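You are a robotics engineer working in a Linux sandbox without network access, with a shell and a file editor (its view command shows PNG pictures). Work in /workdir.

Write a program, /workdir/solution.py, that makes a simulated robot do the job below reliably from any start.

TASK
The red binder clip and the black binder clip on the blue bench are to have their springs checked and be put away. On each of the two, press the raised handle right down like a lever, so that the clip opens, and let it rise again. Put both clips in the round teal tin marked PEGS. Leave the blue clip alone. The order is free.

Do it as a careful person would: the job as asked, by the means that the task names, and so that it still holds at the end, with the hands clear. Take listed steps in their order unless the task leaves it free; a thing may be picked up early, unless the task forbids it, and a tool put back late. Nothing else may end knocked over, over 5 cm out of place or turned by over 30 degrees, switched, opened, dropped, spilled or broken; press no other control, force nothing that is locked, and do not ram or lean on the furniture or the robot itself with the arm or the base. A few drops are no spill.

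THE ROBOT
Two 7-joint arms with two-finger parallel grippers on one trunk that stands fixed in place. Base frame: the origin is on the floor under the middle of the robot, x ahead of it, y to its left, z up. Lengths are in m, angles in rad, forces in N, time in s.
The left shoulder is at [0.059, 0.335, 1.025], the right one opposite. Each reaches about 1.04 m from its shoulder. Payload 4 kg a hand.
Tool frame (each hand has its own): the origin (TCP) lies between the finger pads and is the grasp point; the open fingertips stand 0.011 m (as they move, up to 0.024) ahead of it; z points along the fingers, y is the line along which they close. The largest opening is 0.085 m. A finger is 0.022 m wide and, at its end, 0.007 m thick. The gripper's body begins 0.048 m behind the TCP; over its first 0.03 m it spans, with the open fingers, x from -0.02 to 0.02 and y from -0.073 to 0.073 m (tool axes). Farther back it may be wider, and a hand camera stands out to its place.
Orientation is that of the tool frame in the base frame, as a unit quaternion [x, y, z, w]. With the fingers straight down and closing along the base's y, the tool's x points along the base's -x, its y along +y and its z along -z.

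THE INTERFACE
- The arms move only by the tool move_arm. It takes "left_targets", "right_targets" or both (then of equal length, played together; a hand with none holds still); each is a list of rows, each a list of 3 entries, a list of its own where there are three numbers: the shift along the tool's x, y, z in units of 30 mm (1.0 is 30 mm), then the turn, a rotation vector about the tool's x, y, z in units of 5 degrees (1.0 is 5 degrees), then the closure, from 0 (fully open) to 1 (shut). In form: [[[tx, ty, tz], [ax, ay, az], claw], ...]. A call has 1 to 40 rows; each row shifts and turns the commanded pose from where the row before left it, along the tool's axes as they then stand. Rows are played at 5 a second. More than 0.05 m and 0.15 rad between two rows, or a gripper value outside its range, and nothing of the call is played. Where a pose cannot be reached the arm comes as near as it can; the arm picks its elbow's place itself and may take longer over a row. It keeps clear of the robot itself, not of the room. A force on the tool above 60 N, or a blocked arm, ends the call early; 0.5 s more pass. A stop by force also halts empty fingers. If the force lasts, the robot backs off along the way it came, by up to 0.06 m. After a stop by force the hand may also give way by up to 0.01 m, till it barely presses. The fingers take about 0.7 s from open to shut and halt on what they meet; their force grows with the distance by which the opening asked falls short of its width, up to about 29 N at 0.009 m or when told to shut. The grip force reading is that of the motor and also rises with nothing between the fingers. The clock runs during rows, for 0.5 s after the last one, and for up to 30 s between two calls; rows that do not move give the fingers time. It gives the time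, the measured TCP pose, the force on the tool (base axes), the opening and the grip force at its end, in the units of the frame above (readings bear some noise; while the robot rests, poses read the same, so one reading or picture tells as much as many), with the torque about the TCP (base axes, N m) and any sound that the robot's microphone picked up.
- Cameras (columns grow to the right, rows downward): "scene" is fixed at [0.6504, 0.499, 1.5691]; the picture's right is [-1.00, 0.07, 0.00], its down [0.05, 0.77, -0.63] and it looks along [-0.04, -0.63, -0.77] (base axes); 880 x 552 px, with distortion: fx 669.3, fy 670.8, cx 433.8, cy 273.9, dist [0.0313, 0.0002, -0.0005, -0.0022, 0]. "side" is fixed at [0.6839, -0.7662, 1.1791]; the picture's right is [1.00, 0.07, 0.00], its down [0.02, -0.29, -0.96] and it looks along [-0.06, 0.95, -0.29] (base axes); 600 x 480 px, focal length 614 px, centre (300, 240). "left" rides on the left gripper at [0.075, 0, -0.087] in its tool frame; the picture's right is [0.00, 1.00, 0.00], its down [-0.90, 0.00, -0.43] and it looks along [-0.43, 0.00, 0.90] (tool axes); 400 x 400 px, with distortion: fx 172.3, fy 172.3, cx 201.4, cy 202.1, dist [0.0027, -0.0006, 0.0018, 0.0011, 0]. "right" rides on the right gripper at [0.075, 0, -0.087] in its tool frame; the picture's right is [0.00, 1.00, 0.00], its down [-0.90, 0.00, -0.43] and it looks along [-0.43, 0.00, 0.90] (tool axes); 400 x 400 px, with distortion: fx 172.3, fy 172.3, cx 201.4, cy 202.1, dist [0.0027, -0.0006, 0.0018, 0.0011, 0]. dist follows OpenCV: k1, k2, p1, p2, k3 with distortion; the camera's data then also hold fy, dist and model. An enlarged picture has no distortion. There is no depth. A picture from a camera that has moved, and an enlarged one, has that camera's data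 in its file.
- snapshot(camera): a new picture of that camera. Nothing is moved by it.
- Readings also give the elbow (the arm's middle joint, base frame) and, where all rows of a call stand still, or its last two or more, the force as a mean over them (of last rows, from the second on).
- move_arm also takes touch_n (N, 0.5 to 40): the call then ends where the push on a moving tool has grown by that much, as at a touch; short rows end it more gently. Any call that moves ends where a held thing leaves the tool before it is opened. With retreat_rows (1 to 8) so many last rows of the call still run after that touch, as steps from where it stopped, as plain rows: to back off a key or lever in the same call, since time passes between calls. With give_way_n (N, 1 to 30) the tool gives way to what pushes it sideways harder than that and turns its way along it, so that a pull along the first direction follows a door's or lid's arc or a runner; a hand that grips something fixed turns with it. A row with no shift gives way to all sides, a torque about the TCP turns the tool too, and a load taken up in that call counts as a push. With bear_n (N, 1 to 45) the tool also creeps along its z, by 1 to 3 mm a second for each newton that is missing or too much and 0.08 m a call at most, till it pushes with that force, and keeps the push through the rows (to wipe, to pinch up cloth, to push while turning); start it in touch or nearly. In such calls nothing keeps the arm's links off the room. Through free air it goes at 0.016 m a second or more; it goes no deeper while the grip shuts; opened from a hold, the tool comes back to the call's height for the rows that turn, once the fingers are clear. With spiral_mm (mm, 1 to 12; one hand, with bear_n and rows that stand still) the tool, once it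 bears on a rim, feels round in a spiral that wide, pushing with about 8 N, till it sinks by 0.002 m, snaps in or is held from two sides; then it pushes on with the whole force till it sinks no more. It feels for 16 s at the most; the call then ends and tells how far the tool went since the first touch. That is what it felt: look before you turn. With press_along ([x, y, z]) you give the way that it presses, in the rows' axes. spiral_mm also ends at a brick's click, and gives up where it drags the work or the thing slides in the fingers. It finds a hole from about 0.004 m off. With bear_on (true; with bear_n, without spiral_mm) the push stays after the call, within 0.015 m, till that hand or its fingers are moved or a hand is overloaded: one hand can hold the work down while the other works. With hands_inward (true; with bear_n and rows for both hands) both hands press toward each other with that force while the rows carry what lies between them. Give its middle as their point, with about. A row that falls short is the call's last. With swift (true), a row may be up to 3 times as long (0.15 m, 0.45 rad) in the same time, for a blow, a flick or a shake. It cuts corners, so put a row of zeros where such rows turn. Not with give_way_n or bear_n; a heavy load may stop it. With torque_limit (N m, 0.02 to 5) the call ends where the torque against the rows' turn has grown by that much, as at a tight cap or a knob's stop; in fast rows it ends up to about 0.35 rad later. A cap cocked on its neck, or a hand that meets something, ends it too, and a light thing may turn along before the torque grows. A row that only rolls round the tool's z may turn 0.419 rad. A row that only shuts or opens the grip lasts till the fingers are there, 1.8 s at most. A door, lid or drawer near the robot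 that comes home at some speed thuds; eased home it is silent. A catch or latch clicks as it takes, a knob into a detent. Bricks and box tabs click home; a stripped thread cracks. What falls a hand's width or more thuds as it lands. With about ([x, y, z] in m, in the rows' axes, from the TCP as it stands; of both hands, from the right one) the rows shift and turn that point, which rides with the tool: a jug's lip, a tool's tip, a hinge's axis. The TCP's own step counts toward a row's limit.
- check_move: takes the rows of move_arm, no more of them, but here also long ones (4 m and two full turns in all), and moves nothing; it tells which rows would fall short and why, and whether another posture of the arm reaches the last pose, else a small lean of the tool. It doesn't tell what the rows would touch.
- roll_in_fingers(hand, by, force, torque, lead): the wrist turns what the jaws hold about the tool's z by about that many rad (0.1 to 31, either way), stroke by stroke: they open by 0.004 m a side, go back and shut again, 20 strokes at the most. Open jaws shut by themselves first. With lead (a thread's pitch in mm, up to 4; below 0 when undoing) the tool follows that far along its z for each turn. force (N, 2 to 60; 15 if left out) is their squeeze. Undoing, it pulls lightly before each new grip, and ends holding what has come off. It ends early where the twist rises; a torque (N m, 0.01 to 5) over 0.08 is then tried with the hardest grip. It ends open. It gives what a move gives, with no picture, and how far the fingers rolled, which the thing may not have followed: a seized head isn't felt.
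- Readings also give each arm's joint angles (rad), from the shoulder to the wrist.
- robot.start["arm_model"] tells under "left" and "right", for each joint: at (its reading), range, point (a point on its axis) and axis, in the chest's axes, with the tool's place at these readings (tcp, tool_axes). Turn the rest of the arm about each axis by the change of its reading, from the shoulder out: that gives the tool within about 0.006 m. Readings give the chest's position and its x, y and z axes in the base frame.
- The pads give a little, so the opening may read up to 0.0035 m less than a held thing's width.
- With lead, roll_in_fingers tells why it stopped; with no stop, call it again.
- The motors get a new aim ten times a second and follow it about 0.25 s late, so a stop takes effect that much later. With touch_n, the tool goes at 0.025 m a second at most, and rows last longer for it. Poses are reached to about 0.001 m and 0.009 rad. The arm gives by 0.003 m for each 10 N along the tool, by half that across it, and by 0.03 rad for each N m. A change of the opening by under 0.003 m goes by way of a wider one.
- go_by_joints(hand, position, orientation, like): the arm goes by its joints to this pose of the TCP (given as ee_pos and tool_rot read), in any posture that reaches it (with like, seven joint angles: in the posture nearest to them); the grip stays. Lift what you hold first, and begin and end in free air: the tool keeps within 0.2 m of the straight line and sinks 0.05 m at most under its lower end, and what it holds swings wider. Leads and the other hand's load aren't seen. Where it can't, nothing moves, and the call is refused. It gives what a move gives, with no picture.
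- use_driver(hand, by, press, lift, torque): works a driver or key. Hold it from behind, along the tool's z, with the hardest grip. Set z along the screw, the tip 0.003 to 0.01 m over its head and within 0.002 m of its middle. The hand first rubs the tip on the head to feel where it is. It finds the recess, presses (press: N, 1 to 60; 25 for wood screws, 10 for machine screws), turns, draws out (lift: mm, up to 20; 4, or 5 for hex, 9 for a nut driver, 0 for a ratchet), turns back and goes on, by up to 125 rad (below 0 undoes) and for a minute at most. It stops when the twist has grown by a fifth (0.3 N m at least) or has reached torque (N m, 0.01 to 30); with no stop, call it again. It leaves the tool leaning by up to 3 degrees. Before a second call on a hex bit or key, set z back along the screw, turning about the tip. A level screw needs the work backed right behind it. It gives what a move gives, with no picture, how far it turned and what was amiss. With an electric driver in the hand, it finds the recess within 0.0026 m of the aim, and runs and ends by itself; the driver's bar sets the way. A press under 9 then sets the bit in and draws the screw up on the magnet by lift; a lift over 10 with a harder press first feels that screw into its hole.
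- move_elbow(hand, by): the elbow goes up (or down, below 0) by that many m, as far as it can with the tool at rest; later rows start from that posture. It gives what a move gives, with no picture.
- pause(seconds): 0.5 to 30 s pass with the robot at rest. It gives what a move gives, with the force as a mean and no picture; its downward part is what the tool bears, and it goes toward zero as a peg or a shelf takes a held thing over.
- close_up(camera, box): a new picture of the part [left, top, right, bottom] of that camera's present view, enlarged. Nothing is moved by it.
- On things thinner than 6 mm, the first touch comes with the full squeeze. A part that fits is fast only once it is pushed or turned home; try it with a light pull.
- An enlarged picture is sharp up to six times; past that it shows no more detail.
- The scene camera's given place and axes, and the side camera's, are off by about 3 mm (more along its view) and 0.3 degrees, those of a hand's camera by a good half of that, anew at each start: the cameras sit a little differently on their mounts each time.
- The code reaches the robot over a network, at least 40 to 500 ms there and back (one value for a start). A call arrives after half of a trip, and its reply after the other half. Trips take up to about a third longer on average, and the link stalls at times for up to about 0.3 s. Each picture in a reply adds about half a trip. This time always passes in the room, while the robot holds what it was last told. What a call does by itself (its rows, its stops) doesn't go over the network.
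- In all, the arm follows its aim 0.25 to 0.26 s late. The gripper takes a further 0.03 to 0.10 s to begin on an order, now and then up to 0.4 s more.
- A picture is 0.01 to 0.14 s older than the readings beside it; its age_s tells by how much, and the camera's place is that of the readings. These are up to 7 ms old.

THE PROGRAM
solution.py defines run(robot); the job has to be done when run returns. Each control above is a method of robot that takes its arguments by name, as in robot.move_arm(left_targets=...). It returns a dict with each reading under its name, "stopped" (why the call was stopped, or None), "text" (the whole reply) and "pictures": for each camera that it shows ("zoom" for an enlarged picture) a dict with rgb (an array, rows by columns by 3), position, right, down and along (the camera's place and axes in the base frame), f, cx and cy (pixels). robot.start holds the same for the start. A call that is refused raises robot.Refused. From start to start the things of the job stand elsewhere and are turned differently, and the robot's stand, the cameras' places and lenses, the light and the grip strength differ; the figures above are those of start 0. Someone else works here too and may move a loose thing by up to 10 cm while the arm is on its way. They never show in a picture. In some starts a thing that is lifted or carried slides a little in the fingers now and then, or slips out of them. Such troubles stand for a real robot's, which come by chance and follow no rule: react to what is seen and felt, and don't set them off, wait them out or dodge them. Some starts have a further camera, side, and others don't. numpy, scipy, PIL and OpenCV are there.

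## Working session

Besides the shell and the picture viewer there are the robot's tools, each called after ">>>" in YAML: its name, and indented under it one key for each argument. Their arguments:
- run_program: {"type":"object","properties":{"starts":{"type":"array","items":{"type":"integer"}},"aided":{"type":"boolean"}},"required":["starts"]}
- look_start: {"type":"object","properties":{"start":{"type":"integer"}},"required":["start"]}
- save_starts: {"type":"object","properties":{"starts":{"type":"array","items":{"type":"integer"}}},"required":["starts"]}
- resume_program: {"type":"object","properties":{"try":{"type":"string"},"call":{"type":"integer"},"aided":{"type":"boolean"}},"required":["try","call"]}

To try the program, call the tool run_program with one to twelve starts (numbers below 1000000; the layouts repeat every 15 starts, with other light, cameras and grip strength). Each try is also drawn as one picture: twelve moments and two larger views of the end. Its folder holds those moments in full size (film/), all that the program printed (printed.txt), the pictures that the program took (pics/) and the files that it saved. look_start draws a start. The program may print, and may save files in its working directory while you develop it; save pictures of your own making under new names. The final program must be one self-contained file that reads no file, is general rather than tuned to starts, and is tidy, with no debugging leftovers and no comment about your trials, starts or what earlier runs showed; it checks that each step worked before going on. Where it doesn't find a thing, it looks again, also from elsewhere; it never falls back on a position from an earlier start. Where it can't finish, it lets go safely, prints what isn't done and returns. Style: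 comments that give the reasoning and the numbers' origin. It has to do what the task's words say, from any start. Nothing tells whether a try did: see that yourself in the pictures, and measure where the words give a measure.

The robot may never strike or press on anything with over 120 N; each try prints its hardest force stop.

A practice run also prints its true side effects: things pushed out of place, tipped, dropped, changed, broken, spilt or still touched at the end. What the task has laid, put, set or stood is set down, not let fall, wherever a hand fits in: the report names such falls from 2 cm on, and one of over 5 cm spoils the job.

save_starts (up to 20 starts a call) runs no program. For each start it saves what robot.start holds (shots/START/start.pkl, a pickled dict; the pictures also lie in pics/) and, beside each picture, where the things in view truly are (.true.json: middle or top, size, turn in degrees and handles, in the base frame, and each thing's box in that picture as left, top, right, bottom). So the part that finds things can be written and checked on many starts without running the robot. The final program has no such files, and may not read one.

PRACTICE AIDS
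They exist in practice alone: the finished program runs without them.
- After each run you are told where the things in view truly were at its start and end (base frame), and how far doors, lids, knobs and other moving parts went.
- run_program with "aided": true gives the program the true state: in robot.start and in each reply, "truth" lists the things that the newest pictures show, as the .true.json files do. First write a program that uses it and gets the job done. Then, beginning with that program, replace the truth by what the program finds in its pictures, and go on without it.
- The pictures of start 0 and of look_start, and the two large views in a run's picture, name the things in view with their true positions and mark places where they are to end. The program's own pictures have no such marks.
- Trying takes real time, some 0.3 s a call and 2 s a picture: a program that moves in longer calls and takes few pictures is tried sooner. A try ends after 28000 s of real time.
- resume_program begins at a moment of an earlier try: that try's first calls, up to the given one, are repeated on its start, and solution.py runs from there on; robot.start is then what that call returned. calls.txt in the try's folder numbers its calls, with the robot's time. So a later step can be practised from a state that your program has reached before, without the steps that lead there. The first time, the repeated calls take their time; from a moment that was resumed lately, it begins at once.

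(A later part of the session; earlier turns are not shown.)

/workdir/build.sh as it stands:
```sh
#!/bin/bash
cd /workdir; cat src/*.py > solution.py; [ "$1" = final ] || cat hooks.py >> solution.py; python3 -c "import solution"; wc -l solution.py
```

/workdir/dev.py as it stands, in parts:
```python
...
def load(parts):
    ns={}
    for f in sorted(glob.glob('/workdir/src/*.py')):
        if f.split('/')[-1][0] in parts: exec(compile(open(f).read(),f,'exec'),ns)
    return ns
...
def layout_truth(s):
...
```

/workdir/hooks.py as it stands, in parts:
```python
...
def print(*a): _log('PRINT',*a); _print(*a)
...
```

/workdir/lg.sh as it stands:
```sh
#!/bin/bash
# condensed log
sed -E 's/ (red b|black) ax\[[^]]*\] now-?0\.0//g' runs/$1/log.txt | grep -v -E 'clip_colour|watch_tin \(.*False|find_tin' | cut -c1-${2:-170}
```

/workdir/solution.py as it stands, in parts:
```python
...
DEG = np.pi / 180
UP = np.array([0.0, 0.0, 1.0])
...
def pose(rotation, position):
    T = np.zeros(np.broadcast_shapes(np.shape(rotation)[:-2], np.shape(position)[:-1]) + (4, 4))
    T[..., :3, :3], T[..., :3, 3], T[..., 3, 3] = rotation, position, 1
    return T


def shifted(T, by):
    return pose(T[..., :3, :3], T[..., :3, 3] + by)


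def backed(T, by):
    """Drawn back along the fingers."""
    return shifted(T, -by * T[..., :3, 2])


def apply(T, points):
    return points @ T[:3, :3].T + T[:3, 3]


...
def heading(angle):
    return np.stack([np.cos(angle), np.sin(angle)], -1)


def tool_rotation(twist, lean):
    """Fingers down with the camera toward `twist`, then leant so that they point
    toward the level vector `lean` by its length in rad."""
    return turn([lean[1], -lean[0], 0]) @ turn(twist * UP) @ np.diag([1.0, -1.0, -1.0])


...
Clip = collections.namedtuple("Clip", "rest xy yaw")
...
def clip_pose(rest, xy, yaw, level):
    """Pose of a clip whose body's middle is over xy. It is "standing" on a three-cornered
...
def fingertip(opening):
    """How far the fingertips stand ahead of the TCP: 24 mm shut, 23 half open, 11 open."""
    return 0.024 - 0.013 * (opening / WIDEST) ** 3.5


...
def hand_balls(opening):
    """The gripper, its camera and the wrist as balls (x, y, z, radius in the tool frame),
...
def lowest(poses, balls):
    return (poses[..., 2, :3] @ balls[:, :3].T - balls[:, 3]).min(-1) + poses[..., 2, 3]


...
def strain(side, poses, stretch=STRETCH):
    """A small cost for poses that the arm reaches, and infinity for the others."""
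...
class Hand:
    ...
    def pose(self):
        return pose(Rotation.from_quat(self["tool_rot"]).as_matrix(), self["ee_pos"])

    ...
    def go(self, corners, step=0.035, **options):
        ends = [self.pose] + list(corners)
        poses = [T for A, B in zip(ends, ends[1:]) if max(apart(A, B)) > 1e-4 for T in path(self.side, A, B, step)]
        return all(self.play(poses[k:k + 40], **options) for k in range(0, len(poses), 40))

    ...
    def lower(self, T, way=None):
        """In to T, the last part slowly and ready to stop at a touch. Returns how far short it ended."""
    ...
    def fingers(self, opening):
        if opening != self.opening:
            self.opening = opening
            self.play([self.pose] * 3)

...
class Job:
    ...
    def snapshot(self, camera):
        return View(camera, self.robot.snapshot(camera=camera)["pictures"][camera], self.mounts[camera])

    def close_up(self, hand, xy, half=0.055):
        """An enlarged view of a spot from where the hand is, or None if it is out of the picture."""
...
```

View /workdir/runs/014_start33/film.png

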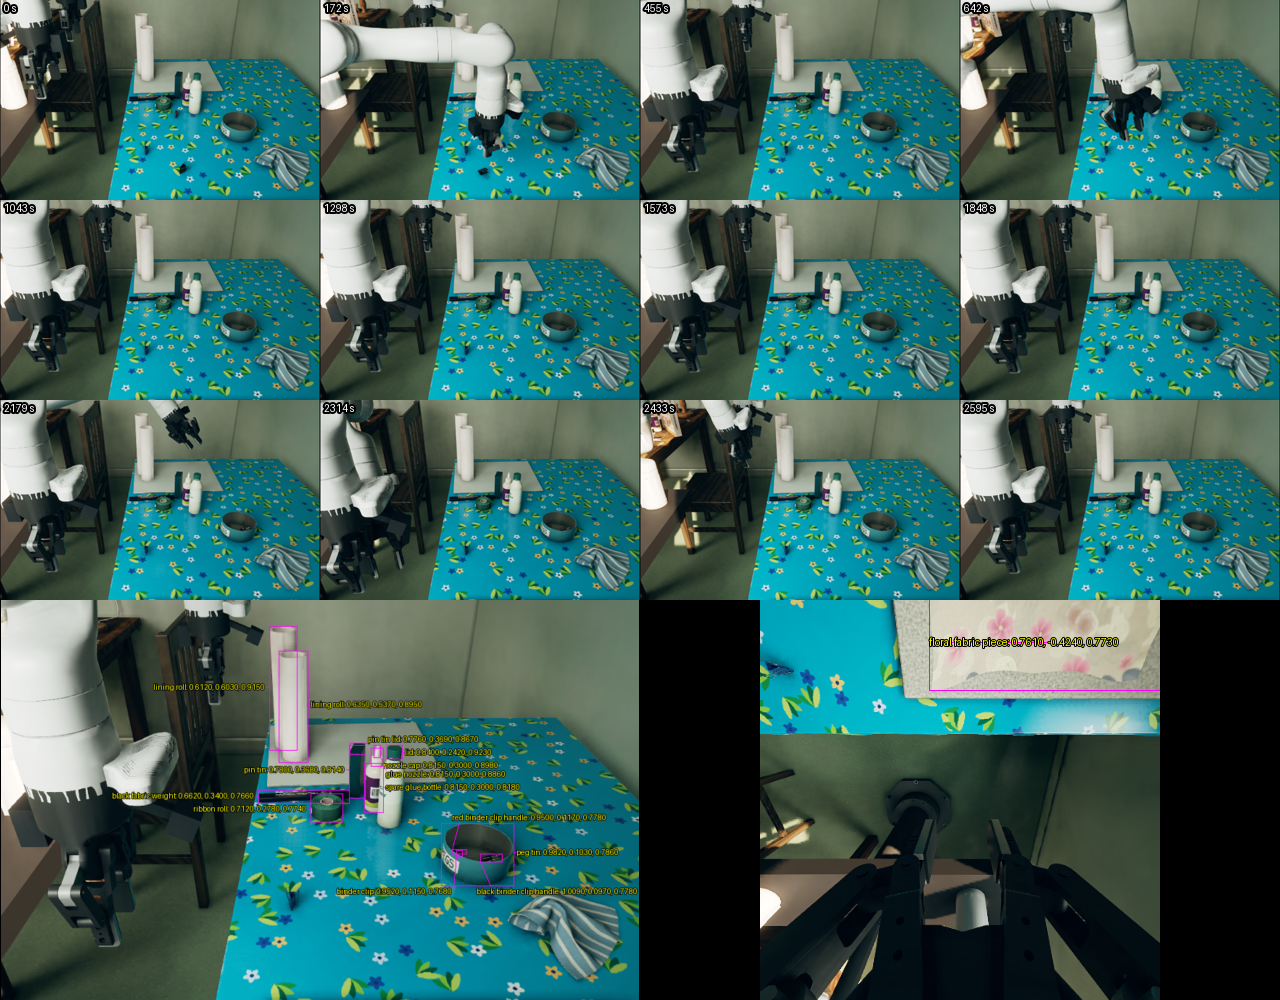

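```bash
cd /workdir && ./build.sh && ./lg.sh 014_start37 | tail -75; cat runs/015_start37/printed.txt
```

```text
1336 solution.py
     #81 r 9 [0.6630 -0.0667 0.8113 tw30 ln18,10] w37.9 F1 {'touch_n': 3} 
     #82 r 9 [0.6709 -0.0627 0.7861 tw30 ln17,10] w37.9 F1 {'touch_n': 3} 
   lower ([0.6713 -0.0623 0.7861 tw30 ln17,10]) = 0.00022 0.0s
     #83 r 3 [0.6707 -0.0625 0.7864 tw30 ln17,10] w25.0 F1  
     #84 r 3 [0.6653 -0.0652 0.8043 tw30 ln17,10] w25.0 F1  
     #85 r 13 [0.7160 0.0748 0.8552 tw32 ln18,12] w25.0 F1  
     #88 r 9 [0.7281 0.0825 0.8191 tw32 ln18,11] w25.0 F1 {'touch_n': 3} 
     #89 r 1 [0.7289 0.0829 0.8159 tw32 ln17,11] w25.0 F1  
     #90 r 10 [0.7373 0.0883 0.7906 tw32 ln18,11] w25.0 F2 {'touch_n': 3} 
   lower ([0.7372 0.0883 0.7902 tw32 ln18,11]) = 0.00033 0.0s
     #91 r 3 [0.7376 0.0887 0.7894 tw32 ln18,11] w34.4 F2  
     #92 r 11 [0.7157 0.0745 0.8561 tw32 ln18,11] w34.4 F1  
     #93 r 3 [0.7159 0.0743 0.8556 tw32 ln18,11] w38.5 F1  
     #97 zoom  clip[0.778, 0.23, 0.772] y155 t0 tin[0.724, 0.074] clip[0.739, 0.084, 0.768] y32 t90 clip[0.604, 0.049, 0.772] y-90 t0
   patch_in_tin () = 0.00058 0.0s
>> lay (red dict)
   plan_laying () = (opt(6.2 left [0.7920 0.2218 0.7896 tw-25 ln7,16]) lying(0.6450,0.2100,120)) 0.8s
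     #99 l 6 [0.7831 0.2031 0.8582 tw-25 ln7,16] w38.2 F2  
     #100 zoom  clip[0.778, 0.23, 0.772] y155 t0 tin[0.724, 0.074] clip[0.739, 0.084, 0.768] y32 t90 clip[0.604, 0.049, 0.772] y-90 t0
   fit_clip () = (0.6721 standing(0.7729,0.2375,154) 0.5385 0.0570) 0.7s
     #101 l 9 [0.7868 0.2133 0.8176 tw-25 ln8,17] w38.2 F0 {'touch_n': 3} 
     #102 l 1 [0.7875 0.2151 0.8156 tw-26 ln8,16] w38.2 F1  
     #103 l 10 [0.7912 0.2212 0.7901 tw-26 ln8,16] w38.2 F1 {'touch_n': 3} 
   lower ([0.7910 0.2222 0.7896 tw-26 ln8,16]) = 0.00071 0.0s
     #104 l 3 [0.7911 0.2212 0.7898 tw-26 ln8,16] w23.0 F0  
     #105 l 3 [0.7883 0.2169 0.8084 tw-26 ln8,17] w23.0 F1  
     #106 l 10 [0.6467 0.1873 0.8235 tw-55 ln40,12] w22.8 F2  
     #107 l 1 [0.6460 0.1873 0.8227 tw-55 ln40,12] w22.8 F0 {'touch_n': 3} 
     #108 l 10 [0.6457 0.1886 0.7935 tw-55 ln40,12] w22.8 F1 {'touch_n': 3} 
   lower ([0.6462 0.1874 0.7944 tw-56 ln40,12] [-0. -0. -1.]) = -0.00090 0.0s
     #109 l 3 [0.6458 0.1885 0.7939 tw-55 ln40,12] w33.8 F1  
     #110 l 13 [0.6608 0.1614 0.8470 tw-55 ln40,12] w33.8 F1  
     #111 l 3 [0.6609 0.1614 0.8468 tw-55 ln40,12] w37.8 F1  
>> press (red opt(0.2 left [0.6559 0.1911 0.8076 tw30 ln-2,3]))
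     #113 l 19 [0.6566 0.1875 0.8771 tw30 ln-2,4] w37.8 F0  
     #114 zoom  clip[0.645, 0.201, 0.764] y134 t90 tin[0.724, 0.074] clip[0.739, 0.084, 0.768] y32 t90 clip[0.604, 0.049, 0.772] y-90 t0
   fit_clip () = (0.7059 lying(0.6385,0.2058,135) 0.5175 0.0156) 0.7s
PRINT The red clip rests a little off its expected place.
>> press (red opt(0.2 left [0.6540 0.1904 0.8076 tw45 ln-3,3]))
     #116 l 3 [0.6577 0.1862 0.8773 tw45 ln-3,3] w37.8 F1  
     #117 zoom  clip[0.645, 0.201, 0.764] y134 t90 tin[0.724, 0.074] clip[0.739, 0.084, 0.768] y32 t90 clip[0.604, 0.049, 0.772] y-90 t0
   fit_clip () = (0.7196 lying(0.6390,0.2061,136) 0.5076 0.0158) 0.7s
     #118 l 3 [0.6576 0.1862 0.8776 tw45 ln-3,3] w0.0 F0  
     #119 l 8 [0.6542 0.1915 0.8401 tw45 ln-3,3] w0.0 F0 {'touch_n': 3} 
     #120 l 10 [0.6561 0.1914 0.8135 tw46 ln-3,3] w0.0 F1 {'touch_n': 3} 
   lower ([0.6546 0.1909 0.8126 tw46 ln-3,3] [-0. -0. -1.]) = 0.00095 0.0s
     #121 l 10 [0.6559 0.1910 0.8087 tw46 ln-3,3] w0.0 F4 {'bear_n': 5} 
     #122 l 10 [0.6586 0.1883 0.7987 tw46 ln-2,2] w0.0 F26 {'bear_n': 26}  heard: thud
     #123 l 10 [0.6591 0.1881 0.7986 tw46 ln-2,2] w0.0 F33 {'bear_n': 32} 
     #124 l 10 [0.6562 0.1908 0.8086 tw46 ln-2,3] w0.0 F4 {'bear_n': 5} 
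     #125 l 6 [0.6548 0.1910 0.8210 tw46 ln-3,3] w0.0 F1  
     #126 l 4 [0.6584 0.1879 0.8766 tw46 ln-3,3] w0.0 F0  
     #127 l 3 [0.6585 0.1878 0.8770 tw46 ln-3,3] w38.0 F1  
   calibrate () = 0.7590 4.2s
>> stow (red opt(1.6 left [0.6363 0.2088 0.7858 tw136 ln7,-7]))
     #129 l 16 [0.6275 0.2172 0.8544 tw135 ln7,-7] w38.0 F1  
     #130 zoom  clip[0.644, 0.201, 0.764] y135 t90 tin[0.724, 0.074] clip[0.739, 0.084, 0.768] y32 t90 clip[0.604, 0.049, 0.772] y-90 t0
   fit_clip () = (0.7414 lying(0.6412,0.2056,135) 0.5796 0.0108) 0.6s
     #131 l 9 [0.6359 0.2116 0.8121 tw135 ln7,-7] w38.0 F1 {'touch_n': 3} 
     #132 l 1 [0.6346 0.2119 0.8139 tw136 ln7,-7] w38.0 F0  
     #133 l 10 [0.6385 0.2089 0.7853 tw135 ln7,-7] w38.0 F1 {'touch_n': 3} 
   lower ([0.6384 0.2083 0.7858 tw135 ln7,-7]) = -0.00040 0.0s
     #134 l 3 [0.6386 0.2090 0.7854 tw135 ln7,-7] w25.3 F1  
     #135 l 3 [0.6362 0.2107 0.8058 tw135 ln7,-7] w25.3 F1  
     #136 l 19 [0.7018 0.0623 0.8710 tw39 ln3,-1] w25.3 F0  
     #139 l 9 [0.7062 0.0612 0.8278 tw39 ln3,-1] w25.3 F0 {'touch_n': 3} 
     #140 l 10 [0.7065 0.0615 0.8011 tw39 ln3,-1] w25.3 F0 {'touch_n': 3} 
   lower ([0.7068 0.0609 0.8005 tw39 ln3,-1]) = 0.00059 0.0s
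     #141 l 3 [0.7063 0.0614 0.8009 tw39 ln3,-1] w34.5 F1  
     #142 l 11 [0.7032 0.0625 0.8717 tw39 ln3,-1] w34.5 F0  
     #143 l 3 [0.7033 0.0625 0.8718 tw39 ln3,-0] w38.6 F1  
     #146 zoom  clip[0.704, 0.059, 0.768] y39 t90 tin[0.724, 0.074] clip[0.739, 0.084, 0.768] y32 t90 clip[0.604, 0.049, 0.772] y-90 t0
   patch_in_tin () = 0.00036 0.0s
PRINT The black clip: spring checked, in the tin.
PRINT The red clip: spring checked, in the tin.
start [0.7288 0.0831 0.816 ] 0.0246 [0.3, 0.1, 0.7] [0.723, 0.079, 0.786]
down [0.7333 0.0863 0.8029] 0.0246 [0.4, 1.0, 0.2] [0.723, 0.079, 0.786]
down [0.7348 0.0859 0.7962] 0.0246 [0.3, -0.2, 0.1] [0.723, 0.079, 0.786]
down [0.7354 0.0882 0.7938] 0.0246 [-0.4, -1.2, -0.3] [0.723, 0.079, 0.786]
down [0.7379 0.0888 0.7907] 0.0246 [-1.2, 0.3, 0.7] [0.723, 0.079, 0.786]
30 [0.7377 0.0885 0.7898] 0.0306 [0.7, 0.2, 0.2] [0.722, 0.081, 0.786]
34 [0.7377 0.0885 0.7897] 0.0344 [-0.4, 0.0, 0.8] [0.722, 0.081, 0.786]
up [0.7342 0.086  0.7988] 0.0344 [-0.1, 0.2, 0.5] [0.722, 0.081, 0.786]
up [0.7303 0.0848 0.8097] 0.0344 [-0.8, 0.3, -0.4] [0.722, 0.081, 0.786]
up [0.7163 0.0741 0.8552] 0.0344 [0.2, 0.1, -1.0] [0.722, 0.081, 0.786]
```

```bash
cd /workdir && ./lg.sh 014_start33 | sed -n '1,400p' | grep -n -E '>>|#1[2-5][0-9]|plan_lay|patch|PRINT' | head -70; python3 -c "
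from dev import *
for s in range(15):
    t=layout_truth(s); print(s,{k:(np.round(v[0],3).tolist(),round(np.degrees(v[1]))) for k,v in t.items()})
"
```

```text
1:>> survey ()
9:>> lay (black dict)
10:   plan_laying () = (opt(0.2 right [0.7795 -0.0785 0.7915 tw42 ln7,7]) lying(0.7050,-0.0900,120)) 0.2s
27:>> press (black opt(0.0 right [0.7159 -0.1089 0.8073 tw30 ln-2,3]))
31:PRINT The black clip rests a little off its expected place.
32:>> press (black opt(0.0 right [0.7149 -0.1172 0.8073 tw30 ln-2,3]))
49:>> stow (black opt(1.3 left [0.7001 -0.0911 0.7862 tw-60 ln10,-17]))
67:   patch_in_tin () = 0.00038 0.0s
68:>> lay (red dict)
69:   plan_laying () = (opt(1.2 left [0.7647 0.2198 0.7922 tw75 ln5,19]) lying(0.7050,0.1650,120)) 0.2s
85:>> press (red opt(0.2 left [0.7159 0.1461 0.8077 tw30 ln-2,3]))
89:PRINT The red clip rests a little off its expected place.
90:>> press (red opt(0.2 left [0.7130 0.1410 0.8077 tw29 ln-2,3]))
94:     #120 l 3 [0.7148 0.1373 0.8769 tw29 ln-2,4] w0.3 F1  
95:     #121 l 8 [0.7132 0.1411 0.8428 tw29 ln-2,3] w0.3 F1 {'touch_n': 3} 
96:     #122 l 1 [0.7134 0.1415 0.8408 tw29 ln-2,3] w0.3 F1  
97:     #123 l 10 [0.7118 0.1397 0.8118 tw29 ln-2,4] w0.3 F1 {'touch_n': 3} 
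99:     #124 l 10 [0.7120 0.1399 0.8084 tw29 ln-2,4] w0.3 F5 {'bear_n': 5} 
100:     #125 l 10 [0.7142 0.1359 0.7986 tw29 ln-1,3] w0.3 F27 {'bear_n': 26}  heard: thud
101:     #126 l 10 [0.7147 0.1358 0.7985 tw29 ln-1,3] w0.3 F33 {'bear_n': 32} 
102:     #127 l 10 [0.7130 0.1394 0.8085 tw29 ln-2,4] w0.3 F5 {'bear_n': 5} 
103:     #128 l 6 [0.7124 0.1411 0.8193 tw29 ln-2,4] w0.3 F1  
104:     #129 l 4 [0.7145 0.1369 0.8765 tw29 ln-2,4] w0.3 F1  
105:     #130 l 3 [0.7145 0.1369 0.8765 tw29 ln-2,4] w38.2 F1  
106:>> stow (red opt(1.0 left [0.7041 0.1567 0.7859 tw-61 ln-5,9]))
107:     #132 l 14 [0.7103 0.1447 0.8542 tw-61 ln-5,9] w38.2 F0  
108:     #133 zoom  clip[0.708, 0.155, 0.764] y119 t90 tin[0.982, 0.103] clip[1.01, 0.098, 0.768] y167 t90 clip[0.654, -0.001, 0.772] y-90 t0
110:     #134 l 9 [0.7056 0.1564 0.8140 tw-61 ln-5,8] w38.2 F1 {'touch_n': 3} 
111:     #135 l 1 [0.7064 0.1551 0.8138 tw-61 ln-5,9] w38.2 F1  
112:     #136 l 10 [0.7046 0.1595 0.7864 tw-61 ln-5,9] w38.2 F1 {'touch_n': 3} 
114:     #137 l 3 [0.7045 0.1595 0.7862 tw-61 ln-5,9] w25.2 F1  
115:     #138 l 3 [0.7044 0.1570 0.8066 tw-61 ln-5,9] w25.2 F1  
116:     #139 l 20 [0.9390 0.1160 0.8579 tw-14 ln47,-11] w24.9 F1  
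117:     #142 l 9 [0.9676 0.1070 0.8314 tw-14 ln47,-12] w24.9 F0 {'touch_n': 3} 
118:     #143 l 10 [0.9890 0.1025 0.8136 tw-14 ln46,-12] w24.9 F1 {'touch_n': 3} 
120:     #144 l 3 [0.9890 0.1025 0.8135 tw-14 ln46,-12] w34.3 F1  
121:     #145 l 11 [0.9394 0.1157 0.8611 tw-14 ln46,-12] w34.3 F1  
122:     #146 l 3 [0.9390 0.1156 0.8607 tw-14 ln46,-12] w38.2 F1  
123:     #149 zoom  clip[0.952, 0.115, 0.768] y127 t90 tin[0.982, 0.103] clip[1.012, 0.096, 0.768] y168 t90 clip[0.654, -0.001, 0.772] y-90 t0
124:   patch_in_tin () = 0.00008 0.0s
125:     #152 zoom  clip[0.952, 0.115, 0.768] y127 t90 tin[0.982, 0.103] clip[1.012, 0.096, 0.768] y168 t90 clip[0.654, -0.001, 0.772] y-90 t0
126:   patch_in_tin () = 0.00004 0.0s
127:     #154 zoom  clip[0.952, 0.115, 0.768] y127 t90 tin[0.982, 0.103] clip[1.012, 0.096, 0.768] y168 t90 clip[0.654, -0.001, 0.772] y-90 t0
128:   patch_in_tin () = 0.00003 0.0s
129:>> survey ()
134:PRINT The hand was held up on its way.
136:   patch_in_tin () = 0.00003 0.0s
138:   patch_in_tin () = 0.0000 0.0s
140:   patch_in_tin () = 0.00001 0.0s
141:>> survey ()
163:   patch_in_tin () = 0.00003 0.0s
165:   patch_in_tin () = 0.00002 0.0s
167:   patch_in_tin () = 0.0000 0.0s
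168:>> survey ()
190:   patch_in_tin () = 0.00007 0.0s
192:   patch_in_tin () = 0.00004 0.0s
194:   patch_in_tin () = 0.00002 0.0s
195:>> survey ()
200:PRINT The hand was held up on its way.
202:   patch_in_tin () = 0.00003 0.0s
204:   patch_in_tin () = 0.0000 0.0s
206:   patch_in_tin () = 0.00002 0.0s
207:>> survey ()
229:   patch_in_tin () = 0.00003 0.0s
231:   patch_in_tin () = 0.00003 0.0s
233:   patch_in_tin () = 0.0000 0.0s
234:>> survey ()
251:PRINT The hand was held up on its way.
252:PRINT The hand was held up on its way.
254:   patch_in_tin () = 0.00007 0.0s
0 {'red': ([0.73, 0.171], 149), 'black': ([0.65, -0.1], -141), 'tin': ([0.841, -0.037], 0), 'blue': ([0.601, -0.008], -90)}
1 {'red': ([0.645, 0.132], 100), 'black': ([0.669, -0.193], 43), 'tin': ([0.914, 0.055], 0), 'blue': ([0.601, -0.058], -90)}
2 {'red': ([0.839, 0.121], -24), 'black': ([0.779, -0.067], 116), 'tin': ([0.652, -0.109], 0), 'blue': ([0.601, -0.008], -90)}
3 {'red': ([0.763, 0.204], -102), 'black': ([0.767, -0.091], -138), 'tin': ([0.982, 0.103], 0), 'blue': ([0.651, -0.008], -90)}
4 {'red': ([0.712, 0.008], 12), 'black': ([0.659, -0.146], 115), 'tin': ([0.848, -0.016], 0), 'blue': ([0.601, -0.058], -90)}
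5 {'red': ([0.704, 0.085], -162), 'black': ([0.72, -0.04], -106), 'tin': ([0.856, -0.074], 0), 'blue': ([0.651, -0.008], -90)}
6 {'red': ([0.81, 0.153], 67), 'black': ([0.732, -0.144], -104), 'tin': ([0.827, -0.02], 0), 'blue': ([0.651, -0.008], -90)}
7 {'red': ([0.773, 0.236], 155), 'black': ([0.68, -0.052], -38), 'tin': ([0.723, 0.079], 0), 'blue': ([0.601, 0.042], -90)}
8 {'red': ([0.718, 0.147], -35), 'black': ([0.707, -0.118], 137), 'tin': ([0.848, -0.042], 0), 'blue': ([0.651, -0.008], -90)}
9 {'red': ([0.83, 0.119], -112), 'black': ([0.749, -0.081], 121), 'tin': ([0.871, -0.04], 0), 'blue': ([0.601, -0.008], -90)}
10 {'red': ([0.772, 0.154], -151), 'black': ([0.74, -0.094], 41), 'tin': ([0.916, 0.096], 0), 'blue': ([0.651, -0.008], -90)}
11 {'red': ([0.717, 0.243], -96), 'black': ([0.728, -0.084], 87), 'tin': ([0.815, 0.024], 0), 'blue': ([0.651, 0.043], -90)}
12 {'red': ([0.891, 0.063], -174), 'black': ([0.896, -0.151], 103), 'tin': ([0.951, -0.045], 0), 'blue': ([0.701, -0.058], -90)}
13 {'red': ([0.687, -0.018], 54), 'black': ([0.699, -0.2], -112), 'tin': ([0.85, -0.138], 0), 'blue': ([0.601, -0.058], -90)}
14 {'red': ([0.761, 0.005], -5), 'black': ([0.762, -0.107], -89), 'tin': ([0.954, -0.029], 0), 'blue': ([0.701, -0.058], -90)}
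```

```bash
cd /workdir && python3 -c "
import json,glob
for f in glob.glob('shots/0/pics/*scene.true.json'):
    for t in json.load(open(f))['things']:
        if 'clip' in t['name'] or 'peg' in t['name']: print(t)
"; ./lg.sh 014_start33 | sed -n '106,110p'; grep -n '' runs/014_start33/calls.txt | sed -n '130,136p' | cut -c1-200
```

```text
{'name': 'red binder clip handle', 'centre': [0.739, 0.174, 0.772], 'moves': 'turns', 'axis': [0.0, 0.0, -1.0], 'pivot': [0.74, 0.172, 0.772], 'now': -0.0, 'shut_open': [0.0, 32.0], 'box': [330, 478, 362, 491]}
{'name': 'black binder clip handle', 'centre': [0.651, -0.09, 0.772], 'moves': 'turns', 'axis': [0.0, 0.0, -1.0], 'pivot': [0.652, -0.09, 0.772], 'now': -0.0, 'shut_open': [0.0, 32.0], 'box': [402, 292, 417, 318]}
{'name': 'binder clip', 'centre': [0.734, 0.165, 0.772], 'size': [0.041, 0.019, 0.025], 'yaw': 149.0, 'tilt': 0, 'foot_top_z': [0.76, 0.785], 'box': [340, 463, 363, 490]}
{'name': 'peg tin', 'centre': [0.841, -0.037, 0.786], 'size': [0.12, 0.12, 0.052], 'yaw': 158.0, 'tilt': 0, 'foot_top_z': [0.76, 0.812], 'box': [226, 293, 320, 384]}
{'name': 'binder clip', 'centre': [0.657, -0.098, 0.772], 'size': [0.041, 0.019, 0.025], 'yaw': -141.0, 'tilt': 0, 'foot_top_z': [0.76, 0.785], 'box': [393, 292, 415, 311]}
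{'name': 'blue binder clip handle', 'centre': [0.594, -0.001, 0.772], 'moves': 'turns', 'axis': [0.0, 0.0, -1.0], 'pivot': [0.595, 0.0, 0.772], 'now': -0.0, 'shut_open': [0.0, 32.0], 'box': [447, 339, 458, 368]}
{'name': 'binder clip', 'centre': [0.604, 0.0, 0.772], 'size': [0.041, 0.019, 0.025], 'yaw': -90.0, 'tilt': 0, 'foot_top_z': [0.76, 0.785], 'box': [441, 339, 452, 370]}
>> stow (red opt(1.0 left [0.7041 0.1567 0.7859 tw-61 ln-5,9]))
     #132 l 14 [0.7103 0.1447 0.8542 tw-61 ln-5,9] w38.2 F0  
     #133 zoom  clip[0.708, 0.155, 0.764] y119 t90 tin[0.982, 0.103] clip[1.01, 0.098, 0.768] y167 t90 clip[0.654, -0.001, 0.772] y-90 t0
   fit_clip () = (0.6895 lying(0.7020,0.1630,119) 0.5484 0.0136) 0.6s
     #134 l 9 [0.7056 0.1564 0.8140 tw-61 ln-5,8] w38.2 F1 {'touch_n': 3} 
130:130 295.2 s move_arm
131:131 295.6 s snapshot
132:132 299.5 s move_arm
133:133 299.9 s close_up
134:134 303.4 s move_arm
135:135 304.5 s move_arm
136:136 307.4 s move_arm
```

```bash
cd /workdir && ./build.sh final && cat >> solution.py <<'EOF'

def run(robot):
    class R:
        start=dict(robot.start,pictures={s:robot.snapshot(camera=s)['pictures'][s] for s in ('left','right')})
        move_arm=staticmethod(robot.move_arm)
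    l=Hand(R,'left'); l.opening=0.038
    l.go([shifted(l.pose,0.12*UP),l.rest])
    h=Hand(R,'right'); h.opening=0.038
    def show(tag,box=None):
        r=robot.close_up(camera='right',box=[130,110,270,250])
        print(tag,np.round(h.pose[:3,3],4),h['gripper_width'],h['wrist_force'],[(x['centre'],x.get('yaw'),x.get('tilt'),x.get('foot_top_z'),x.get('now')) for x in r['truth'] if x['name'] in('binder clip','red binder clip handle') and x['centre'][1]>0.05 and x['centre'][0]<0.9])
    clip=Clip('lying',np.array([0.7020,0.1630]),119*DEG)
    C=clip_pose(*clip,0.76)
    spot=apply(C,np.array([-0.016,-0.011,0]))
    R_=tool_rotation(119*DEG,30*DEG*heading(119*DEG))
    T=backed(pose(R_,spot),fingertip(0.013)-0.005)
    print(np.round(T[:3,3],4), lowest(T,hand_balls(0.024)))
    B=backed(T,0.07)
    h.go([shifted(B,(1.03-B[2,3])*UP),B]); h.fingers(0.024); show('hover')
    print(h.lower(T)); show('down')
    h.fingers(0.0); show('shut')
    G=h.pose
    h.go([shifted(G,0.03*UP)],0.008); show('lift')
    robot.close_up(camera='scene',box=[300,380,460,520])
    X=pose(tool_rotation(60*DEG,35*DEG*heading(40*DEG)),G[:3,3]+[0.0,0,0.06])
    h.go([X],0.02); show('turned')
    robot.close_up(camera='scene',box=[300,380,460,520])
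    h.go([shifted(G,0.03*UP)],0.02); show('back')
    print(h.lower(G,-UP)); show('down')
    h.fingers(0.020); show('open')
    h.go([backed(G,0.07)],0.007); show('up')
EOF
```

```text
1283 solution.py
```

>>> resume_program:
  try: "014_start33"
  call: 133
  aided: true

```text
start 33: the program ran to its end; ended at 350 s after 28 calls; force stops 0; side effects: none; picture: runs/016_start33/film.png
truly, at the start (base frame, m): red binder clip handle middle [0.758, 0.211, 0.772], turned to -0.0 degrees (shut 0.0, open 32.0); black binder clip handle middle [0.766, -0.081, 0.772], turned to -0.0 degrees (shut 0.0, open 32.0); binder clip middle [0.768, 0.21, 0.772], turned -102.0 degrees; peg tin middle [0.982, 0.103, 0.786], turned -77.0 degrees; binder clip middle [0.774, -0.089, 0.772], turned -138.0 degrees; blue binder clip handle middle [0.644, -0.001, 0.772], turned to -0.0 degrees (shut 0.0, open 32.0); binder clip middle [0.654, -0.001, 0.772], turned -90.0 degrees; black fabric weight middle [0.662, 0.34, 0.766], turned -85.0 degrees; lining roll middle [0.635, 0.537, 0.895], turned 50.0 degrees; ribbon roll middle [0.712, 0.278, 0.774], turned -90.0 degrees
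truly, at the end (base frame, m): red binder clip handle middle [0.706, 0.157, 0.774], turned to -0.0 degrees (shut 0.0, open 32.0); black binder clip handle middle [1.007, 0.097, 0.778], turned to -0.0 degrees (shut 0.0, open 32.0); binder clip middle [0.707, 0.154, 0.764], turned 116.0 degrees; peg tin middle [0.982, 0.103, 0.786], turned -77.0 degrees; binder clip middle [1.01, 0.097, 0.768], turned 169.0 degrees; binder clip middle [0.654, -0.001, 0.772], turned -90.0 degrees; blue binder clip handle middle [0.644, -0.001, 0.772], turned to -0.0 degrees (shut 0.0, open 32.0); ribbon roll middle [0.712, 0.278, 0.774], turned -90.0 degrees; stiffener bottle middle [0.84, 0.242, 0.844], turned -115.0 degrees; lid middle [0.84, 0.242, 0.923], turned -115.0 degrees; glue nozzle middle [0.815, 0.3, 0.886], turned -112.0 degrees; nozzle cap middle [0.815, 0.3, 0.898], turned -112.0 degrees; spare glue bottle middle [0.815, 0.3, 0.818], turned -112.0 degrees; black fabric weight middle [0.662, 0.34, 0.766], turned -85.0 degrees; lining roll middle [0.635, 0.537, 0.895], turned 50.0 degrees; pin tin lid middle [0.776, 0.369, 0.867], turned to -0.0 degrees (shut 0.0, open 120.0)
truly, parts that move: red binder clip handle turns from 0 (shut) to 32 (open) degrees: -0 at the start, -0 to 32 on the way, -0 at the end; black binder clip handle turns from 0 (shut) to 32 (open) degrees: -0 at the start, -0 to 32 on the way, -0 at the end; blue binder clip handle turns from 0 (shut) to 32 (open) degrees: -0 at the start, -0 to -0 on the way, -0 at the end; pin tin lid turns from 0 (shut) to 120 (open) degrees: -0 at the start, -0 to -0 on the way, -0 at the end
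[0.716  0.1378 0.7982] 0.7733478956014029
hover [0.6553 0.076  0.8595] 0.0239 [0.2, 0.4, -0.1] [([0.706, 0.157, 0.774], None, None, None, -0.0), ([0.707, 0.154, 0.764], 116.0, 90, [0.75, 0.779], None)]
-0.003854469181423331
down [0.6484 0.1063 0.7968] 0.0239 [0.3, -0.2, 0.7] [([0.706, 0.157, 0.774], None, None, None, -0.0), ([0.707, 0.154, 0.764], 116.0, 90, [0.75, 0.779], None)]
shut [0.6484 0.1063 0.7968] 0.0 [0.1, -0.2, -0.4] [([0.706, 0.157, 0.774], None, None, None, -0.0), ([0.707, 0.154, 0.764], 116.0, 90, [0.75, 0.779], None)]
lift [0.6459 0.1061 0.8273] 0.0 [0.4, 0.3, -0.9] [([0.706, 0.157, 0.774], None, None, None, -0.0), ([0.707, 0.154, 0.764], 116.0, 90, [0.75, 0.779], None)]
turned [0.649  0.1049 0.8574] 0.0 [0.1, -1.0, 0.0] [([0.706, 0.157, 0.774], None, None, None, -0.0), ([0.707, 0.154, 0.764], 116.0, 90, [0.75, 0.779], None)]
back [0.645  0.1059 0.8261] 0.0 [-0.2, 0.7, 0.2] [([0.706, 0.157, 0.774], None, None, None, -0.0), ([0.707, 0.154, 0.764], 116.0, 90, [0.75, 0.779], None)]
-0.0008999999999999009
down [0.6476 0.106  0.7959] 0.0 [0.2, 1.2, -0.7] [([0.706, 0.157, 0.774], None, None, None, -0.0), ([0.707, 0.154, 0.764], 116.0, 90, [0.75, 0.779], None)]
open [0.6478 0.106  0.7963] 0.02 [-0.2, 0.2, -0.4] [([0.706, 0.157, 0.774], None, None, None, -0.0), ([0.707, 0.154, 0.764], 116.0, 90, [0.75, 0.779], None)]
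up [0.6564 0.072  0.8569] 0.02 [-0.6, -0.1, -0.4] [([0.706, 0.157, 0.774], None, None, None, -0.0), ([0.707, 0.154, 0.764], 116.0, 90, [0.75, 0.779], None)]
```

```bash
cd /workdir && python3 - <<'EOF'
s=open('solution.py').read()
s=s.replace("""    l=Hand(R,'left'); l.opening=0.038
    l.go([shifted(l.pose,0.12*UP),l.rest])
    h=Hand(R,'right')""","""    h=Hand(R,'left')""").replace("r=robot.close_up(camera='right',box=[130,110,270,250])","r=robot.close_up(camera='left',box=[130,110,270,250])")
s=s.replace("30*DEG*heading(119*DEG)","22*DEG*heading(119*DEG)").replace("tool_rotation(60*DEG,35*DEG*heading(40*DEG))","tool_rotation(20*DEG,35*DEG*heading(-10*DEG))").replace("shifted(B,(1.03-B[2,3])*UP),B","shifted(B,0.03*UP),B")
s=s.replace("0.7020,0.1630]),119*DEG","0.7015,0.1615]),117*DEG")
open('solution.py','w').write(s)
EOF
```

```text
(no output)
```

>>> resume_program:
  try: "014_start33"
  call: 133
  aided: true

```text
start 33: the program ran to its end; ended at 346 s after 27 calls; force stops 0; side effects: none; picture: runs/017_start33/film.png
truly, at the start (base frame, m): red binder clip handle middle [0.758, 0.211, 0.772], turned to -0.0 degrees (shut 0.0, open 32.0); black binder clip handle middle [0.766, -0.081, 0.772], turned to -0.0 degrees (shut 0.0, open 32.0); binder clip middle [0.768, 0.21, 0.772], turned -102.0 degrees; peg tin middle [0.982, 0.103, 0.786], turned -77.0 degrees; binder clip middle [0.774, -0.089, 0.772], turned -138.0 degrees; blue binder clip handle middle [0.644, -0.001, 0.772], turned to -0.0 degrees (shut 0.0, open 32.0); binder clip middle [0.654, -0.001, 0.772], turned -90.0 degrees; black fabric weight middle [0.662, 0.34, 0.766], turned -85.0 degrees; lining roll middle [0.635, 0.537, 0.895], turned 50.0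 degrees; ribbon roll middle [0.712, 0.278, 0.774], turned -90.0 degrees
truly, at the end (base frame, m): red binder clip handle middle [0.706, 0.157, 0.774], turned to -0.0 degrees (shut 0.0, open 32.0); black binder clip handle middle [1.007, 0.097, 0.778], turned to -0.0 degrees (shut 0.0, open 32.0); binder clip middle [0.707, 0.154, 0.764], turned 116.0 degrees; peg tin middle [0.982, 0.103, 0.786], turned -77.0 degrees; binder clip middle [0.654, -0.001, 0.772], turned -90.0 degrees; ribbon roll middle [0.712, 0.278, 0.774], turned -90.0 degrees; blue binder clip handle middle [0.644, -0.001, 0.772], turned to -0.0 degrees (shut 0.0, open 32.0); stiffener bottle middle [0.84, 0.242, 0.844], turned -115.0 degrees; lid middle [0.84, 0.242, 0.923], turned -115.0 degrees; black fabric weight middle [0.662, 0.34, 0.766], turned -85.0 degrees; glue nozzle middle [0.815, 0.3, 0.886], turned -112.0 degrees; nozzle cap middle [0.815, 0.3, 0.898], turned -112.0 degrees; spare glue bottle middle [0.815, 0.3, 0.818], turned -112.0 degrees; pin tin lid middle [0.776, 0.369, 0.867], turned to -0.0 degrees (shut 0.0, open 120.0); pin tin middle [0.78, 0.368, 0.814], turned -105.0 degrees; floral fabric piece middle [0.761, -0.424, 0.773]
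truly, parts that move: red binder clip handle turns from 0 (shut) to 32 (open) degrees: -0 at the start, -0 to -0 on the way, -0 at the end; black binder clip handle turns from 0 (shut) to 32 (open) degrees: -0 at the start, -0 to -0 on the way, -0 at the end; blue binder clip handle turns from 0 (shut) to 32 (open) degrees: -0 at the start, -0 to -0 on the way, -0 at the end; pin tin lid turns from 0 (shut) to 120 (open) degrees: -0 at the start, -0 to -0 on the way, -0 at the end
[0.7137 0.138  0.7994] 0.7742050059742842
hover [0.663  0.1453 0.8647] 0.0238 [0.1, 0.1, 0.5] [([0.706, 0.157, 0.774], None, None, None, -0.0), ([0.707, 0.154, 0.764], 116.0, 90, [0.75, 0.779], None)]
-0.012289775828768088
down [0.6746 0.1539 0.7994] 0.0238 [-0.2, -0.1, -0.6] [([0.706, 0.157, 0.774], None, None, None, -0.0), ([0.707, 0.154, 0.764], 116.0, 90, [0.75, 0.779], None)]
shut [0.6745 0.1539 0.7993] 0.0002 [-0.6, -0.1, -0.3] [([0.706, 0.157, 0.774], None, None, None, -0.0), ([0.707, 0.154, 0.764], 116.0, 90, [0.75, 0.779], None)]
lift [0.6724 0.1552 0.8289] 0.0002 [-0.4, 0.6, 0.5] [([0.706, 0.157, 0.774], None, None, None, -0.0), ([0.707, 0.154, 0.764], 116.0, 90, [0.75, 0.779], None)]
turned [0.6755 0.1546 0.8607] 0.0002 [0.1, 0.0, -0.2] [([0.706, 0.157, 0.774], None, None, None, -0.0), ([0.707, 0.154, 0.764], 116.0, 90, [0.75, 0.779], None)]
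back [0.6723 0.1548 0.8266] 0.0002 [-0.1, 0.1, -0.9] [([0.706, 0.157, 0.774], None, None, None, -0.0), ([0.707, 0.154, 0.764], 116.0, 90, [0.75, 0.779], None)]
0.00019999999999997797
down [0.6748 0.154  0.7995] 0.0002 [-0.1, -0.2, -0.3] [([0.706, 0.157, 0.774], None, None, None, -0.0), ([0.707, 0.154, 0.764], 116.0, 90, [0.75, 0.779], None)]
open [0.6751 0.154  0.7999] 0.0201 [0.8, -0.1, 0.6] [([0.706, 0.157, 0.774], None, None, None, -0.0), ([0.707, 0.154, 0.764], 116.0, 90, [0.75, 0.779], None)]
up [0.6608 0.1419 0.8646] 0.0201 [-0.8, 0.2, 0.0] [([0.706, 0.157, 0.774], None, None, None, -0.0), ([0.707, 0.154, 0.764], 116.0, 90, [0.75, 0.779], None)]
```

```bash
cd /workdir && python3 - <<'EOF'
s=open('solution.py').read()
s=s.replace("22*DEG*heading(119*DEG)","8*DEG*heading(119*DEG)").replace("fingertip(0.013)-0.005","fingertip(0.013)-0.007")
open('solution.py','w').write(s)
from solution import *
clip=Clip('lying',np.array([0.7015,0.1615]),117*DEG)
C=clip_pose(*clip,0.76)
spot=apply(C,np.array([-0.016,-0.011,0]))
T=backed(pose(tool_rotation(119*DEG,8*DEG*heading(119*DEG)),spot),fingertip(0.013)-0.007)
print(spot,strain('left',T),strain('left',backed(T,0.07)))
EOF
```

```text
[0.71029347 0.14424184 0.78177802] 0.4813535741912162 inf
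```

>>> resume_program:
  try: "014_start33"
  call: 133
  aided: true

```text
start 33: the program ran to its end; ended at 342 s after 26 calls; force stops 0; side effects: none; picture: runs/018_start33/film.png
truly, at the start (base frame, m): red binder clip handle middle [0.758, 0.211, 0.772], turned to -0.0 degrees (shut 0.0, open 32.0); black binder clip handle middle [0.766, -0.081, 0.772], turned to -0.0 degrees (shut 0.0, open 32.0); binder clip middle [0.768, 0.21, 0.772], turned -102.0 degrees; peg tin middle [0.982, 0.103, 0.786], turned -77.0 degrees; binder clip middle [0.774, -0.089, 0.772], turned -138.0 degrees; blue binder clip handle middle [0.644, -0.001, 0.772], turned to -0.0 degrees (shut 0.0, open 32.0); binder clip middle [0.654, -0.001, 0.772], turned -90.0 degrees; black fabric weight middle [0.662, 0.34, 0.766], turned -85.0 degrees; lining roll middle [0.635, 0.537, 0.895], turned 50.0 degrees; ribbon roll middle [0.712, 0.278, 0.774], turned -90.0 degrees
truly, at the end (base frame, m): red binder clip handle middle [0.705, 0.156, 0.774], turned to -0.0 degrees (shut 0.0, open 32.0); black binder clip handle middle [1.007, 0.097, 0.778], turned to -0.0 degrees (shut 0.0, open 32.0); binder clip middle [0.706, 0.153, 0.764], turned 116.0 degrees; peg tin middle [0.982, 0.103, 0.786], turned -77.0 degrees; stiffener bottle middle [0.84, 0.242, 0.844], turned -115.0 degrees; ribbon roll middle [0.712, 0.278, 0.774], turned -90.0 degrees; lid middle [0.84, 0.242, 0.923], turned -115.0 degrees; binder clip middle [0.654, -0.001, 0.772], turned -90.0 degrees; blue binder clip handle middle [0.644, -0.001, 0.772], turned to -0.0 degrees (shut 0.0, open 32.0); glue nozzle middle [0.815, 0.3, 0.886], turned -112.0 degrees; nozzle cap middle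 [0.815, 0.3, 0.898], turned -112.0 degrees; spare glue bottle middle [0.815, 0.3, 0.818], turned -112.0 degrees; black fabric weight middle [0.662, 0.34, 0.766], turned -85.0 degrees; pin tin lid middle [0.776, 0.369, 0.867], turned to -0.0 degrees (shut 0.0, open 120.0); pin tin middle [0.78, 0.368, 0.814], turned -105.0 degrees; floral fabric piece middle [0.761, -0.424, 0.773]
truly, parts that move: red binder clip handle turns from 0 (shut) to 32 (open) degrees: -0 at the start, -0 to -0 on the way, -0 at the end; black binder clip handle turns from 0 (shut) to 32 (open) degrees: -0 at the start, -0 to -0 on the way, -0 at the end; blue binder clip handle turns from 0 (shut) to 32 (open) degrees: -0 at the start, -0 to -0 on the way, -0 at the end; pin tin lid turns from 0 (shut) to 120 (open) degrees: -0 at the start, -0 to -0 on the way, -0 at the end
[0.7114 0.1422 0.7986] 0.7739042566299382
hover [0.7142 0.1353 0.8696] 0.0238 [0.1, 0.1, 0.5] [([0.706, 0.157, 0.774], None, None, None, -0.0), ([0.707, 0.154, 0.764], 116.0, 90, [0.75, 0.779], None)]
-0.0007533974865361513
down [0.7118 0.1421 0.7978] 0.0238 [-0.1, -0.2, -0.8] [([0.706, 0.157, 0.774], None, None, None, -0.0), ([0.707, 0.154, 0.764], 116.0, 90, [0.75, 0.779], None)]
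shut [0.712  0.1422 0.7986] 0.0169 [-0.3, -0.2, -0.3] [([0.705, 0.156, 0.774], None, None, None, -0.0), ([0.706, 0.154, 0.764], 116.0, 90, [0.75, 0.779], None)]
lift [0.7116 0.1429 0.8282] 0.0169 [-0.1, -0.3, -0.7] [([0.705, 0.157, 0.804], None, None, None, -0.0), ([0.706, 0.154, 0.794], 116.0, 90, [0.779, 0.808], None)]
turned [0.7122 0.1409 0.8578] 0.0169 [-0.3, 0.6, 0.5] [([0.737, 0.142, 0.843], None, None, None, -0.0), ([0.739, 0.14, 0.833], 15.0, 105, [0.817, 0.849], None)]
back [0.7121 0.1444 0.8296] 0.0169 [0.1, 0.0, -0.3] [([0.705, 0.158, 0.805], None, None, None, -0.0), ([0.706, 0.156, 0.795], 116.0, 90, [0.781, 0.81], None)]
0.0010999999999999899
down [0.712  0.1411 0.7997] 0.0169 [-0.6, -0.2, -0.8] [([0.705, 0.156, 0.775], None, None, None, -0.0), ([0.706, 0.153, 0.765], 116.0, 90, [0.751, 0.779], None)]
open [0.712  0.1414 0.7996] 0.0204 [0.3, 0.9, 0.3] [([0.705, 0.156, 0.774], None, None, None, -0.0), ([0.706, 0.153, 0.764], 116.0, 90, [0.75, 0.779], None)]
up [0.7143 0.1351 0.8686] 0.0204 [-0.7, -0.7, 0.0] [([0.705, 0.156, 0.774], None, None, None, -0.0), ([0.706, 0.153, 0.764], 116.0, 90, [0.75, 0.779], None)]
```

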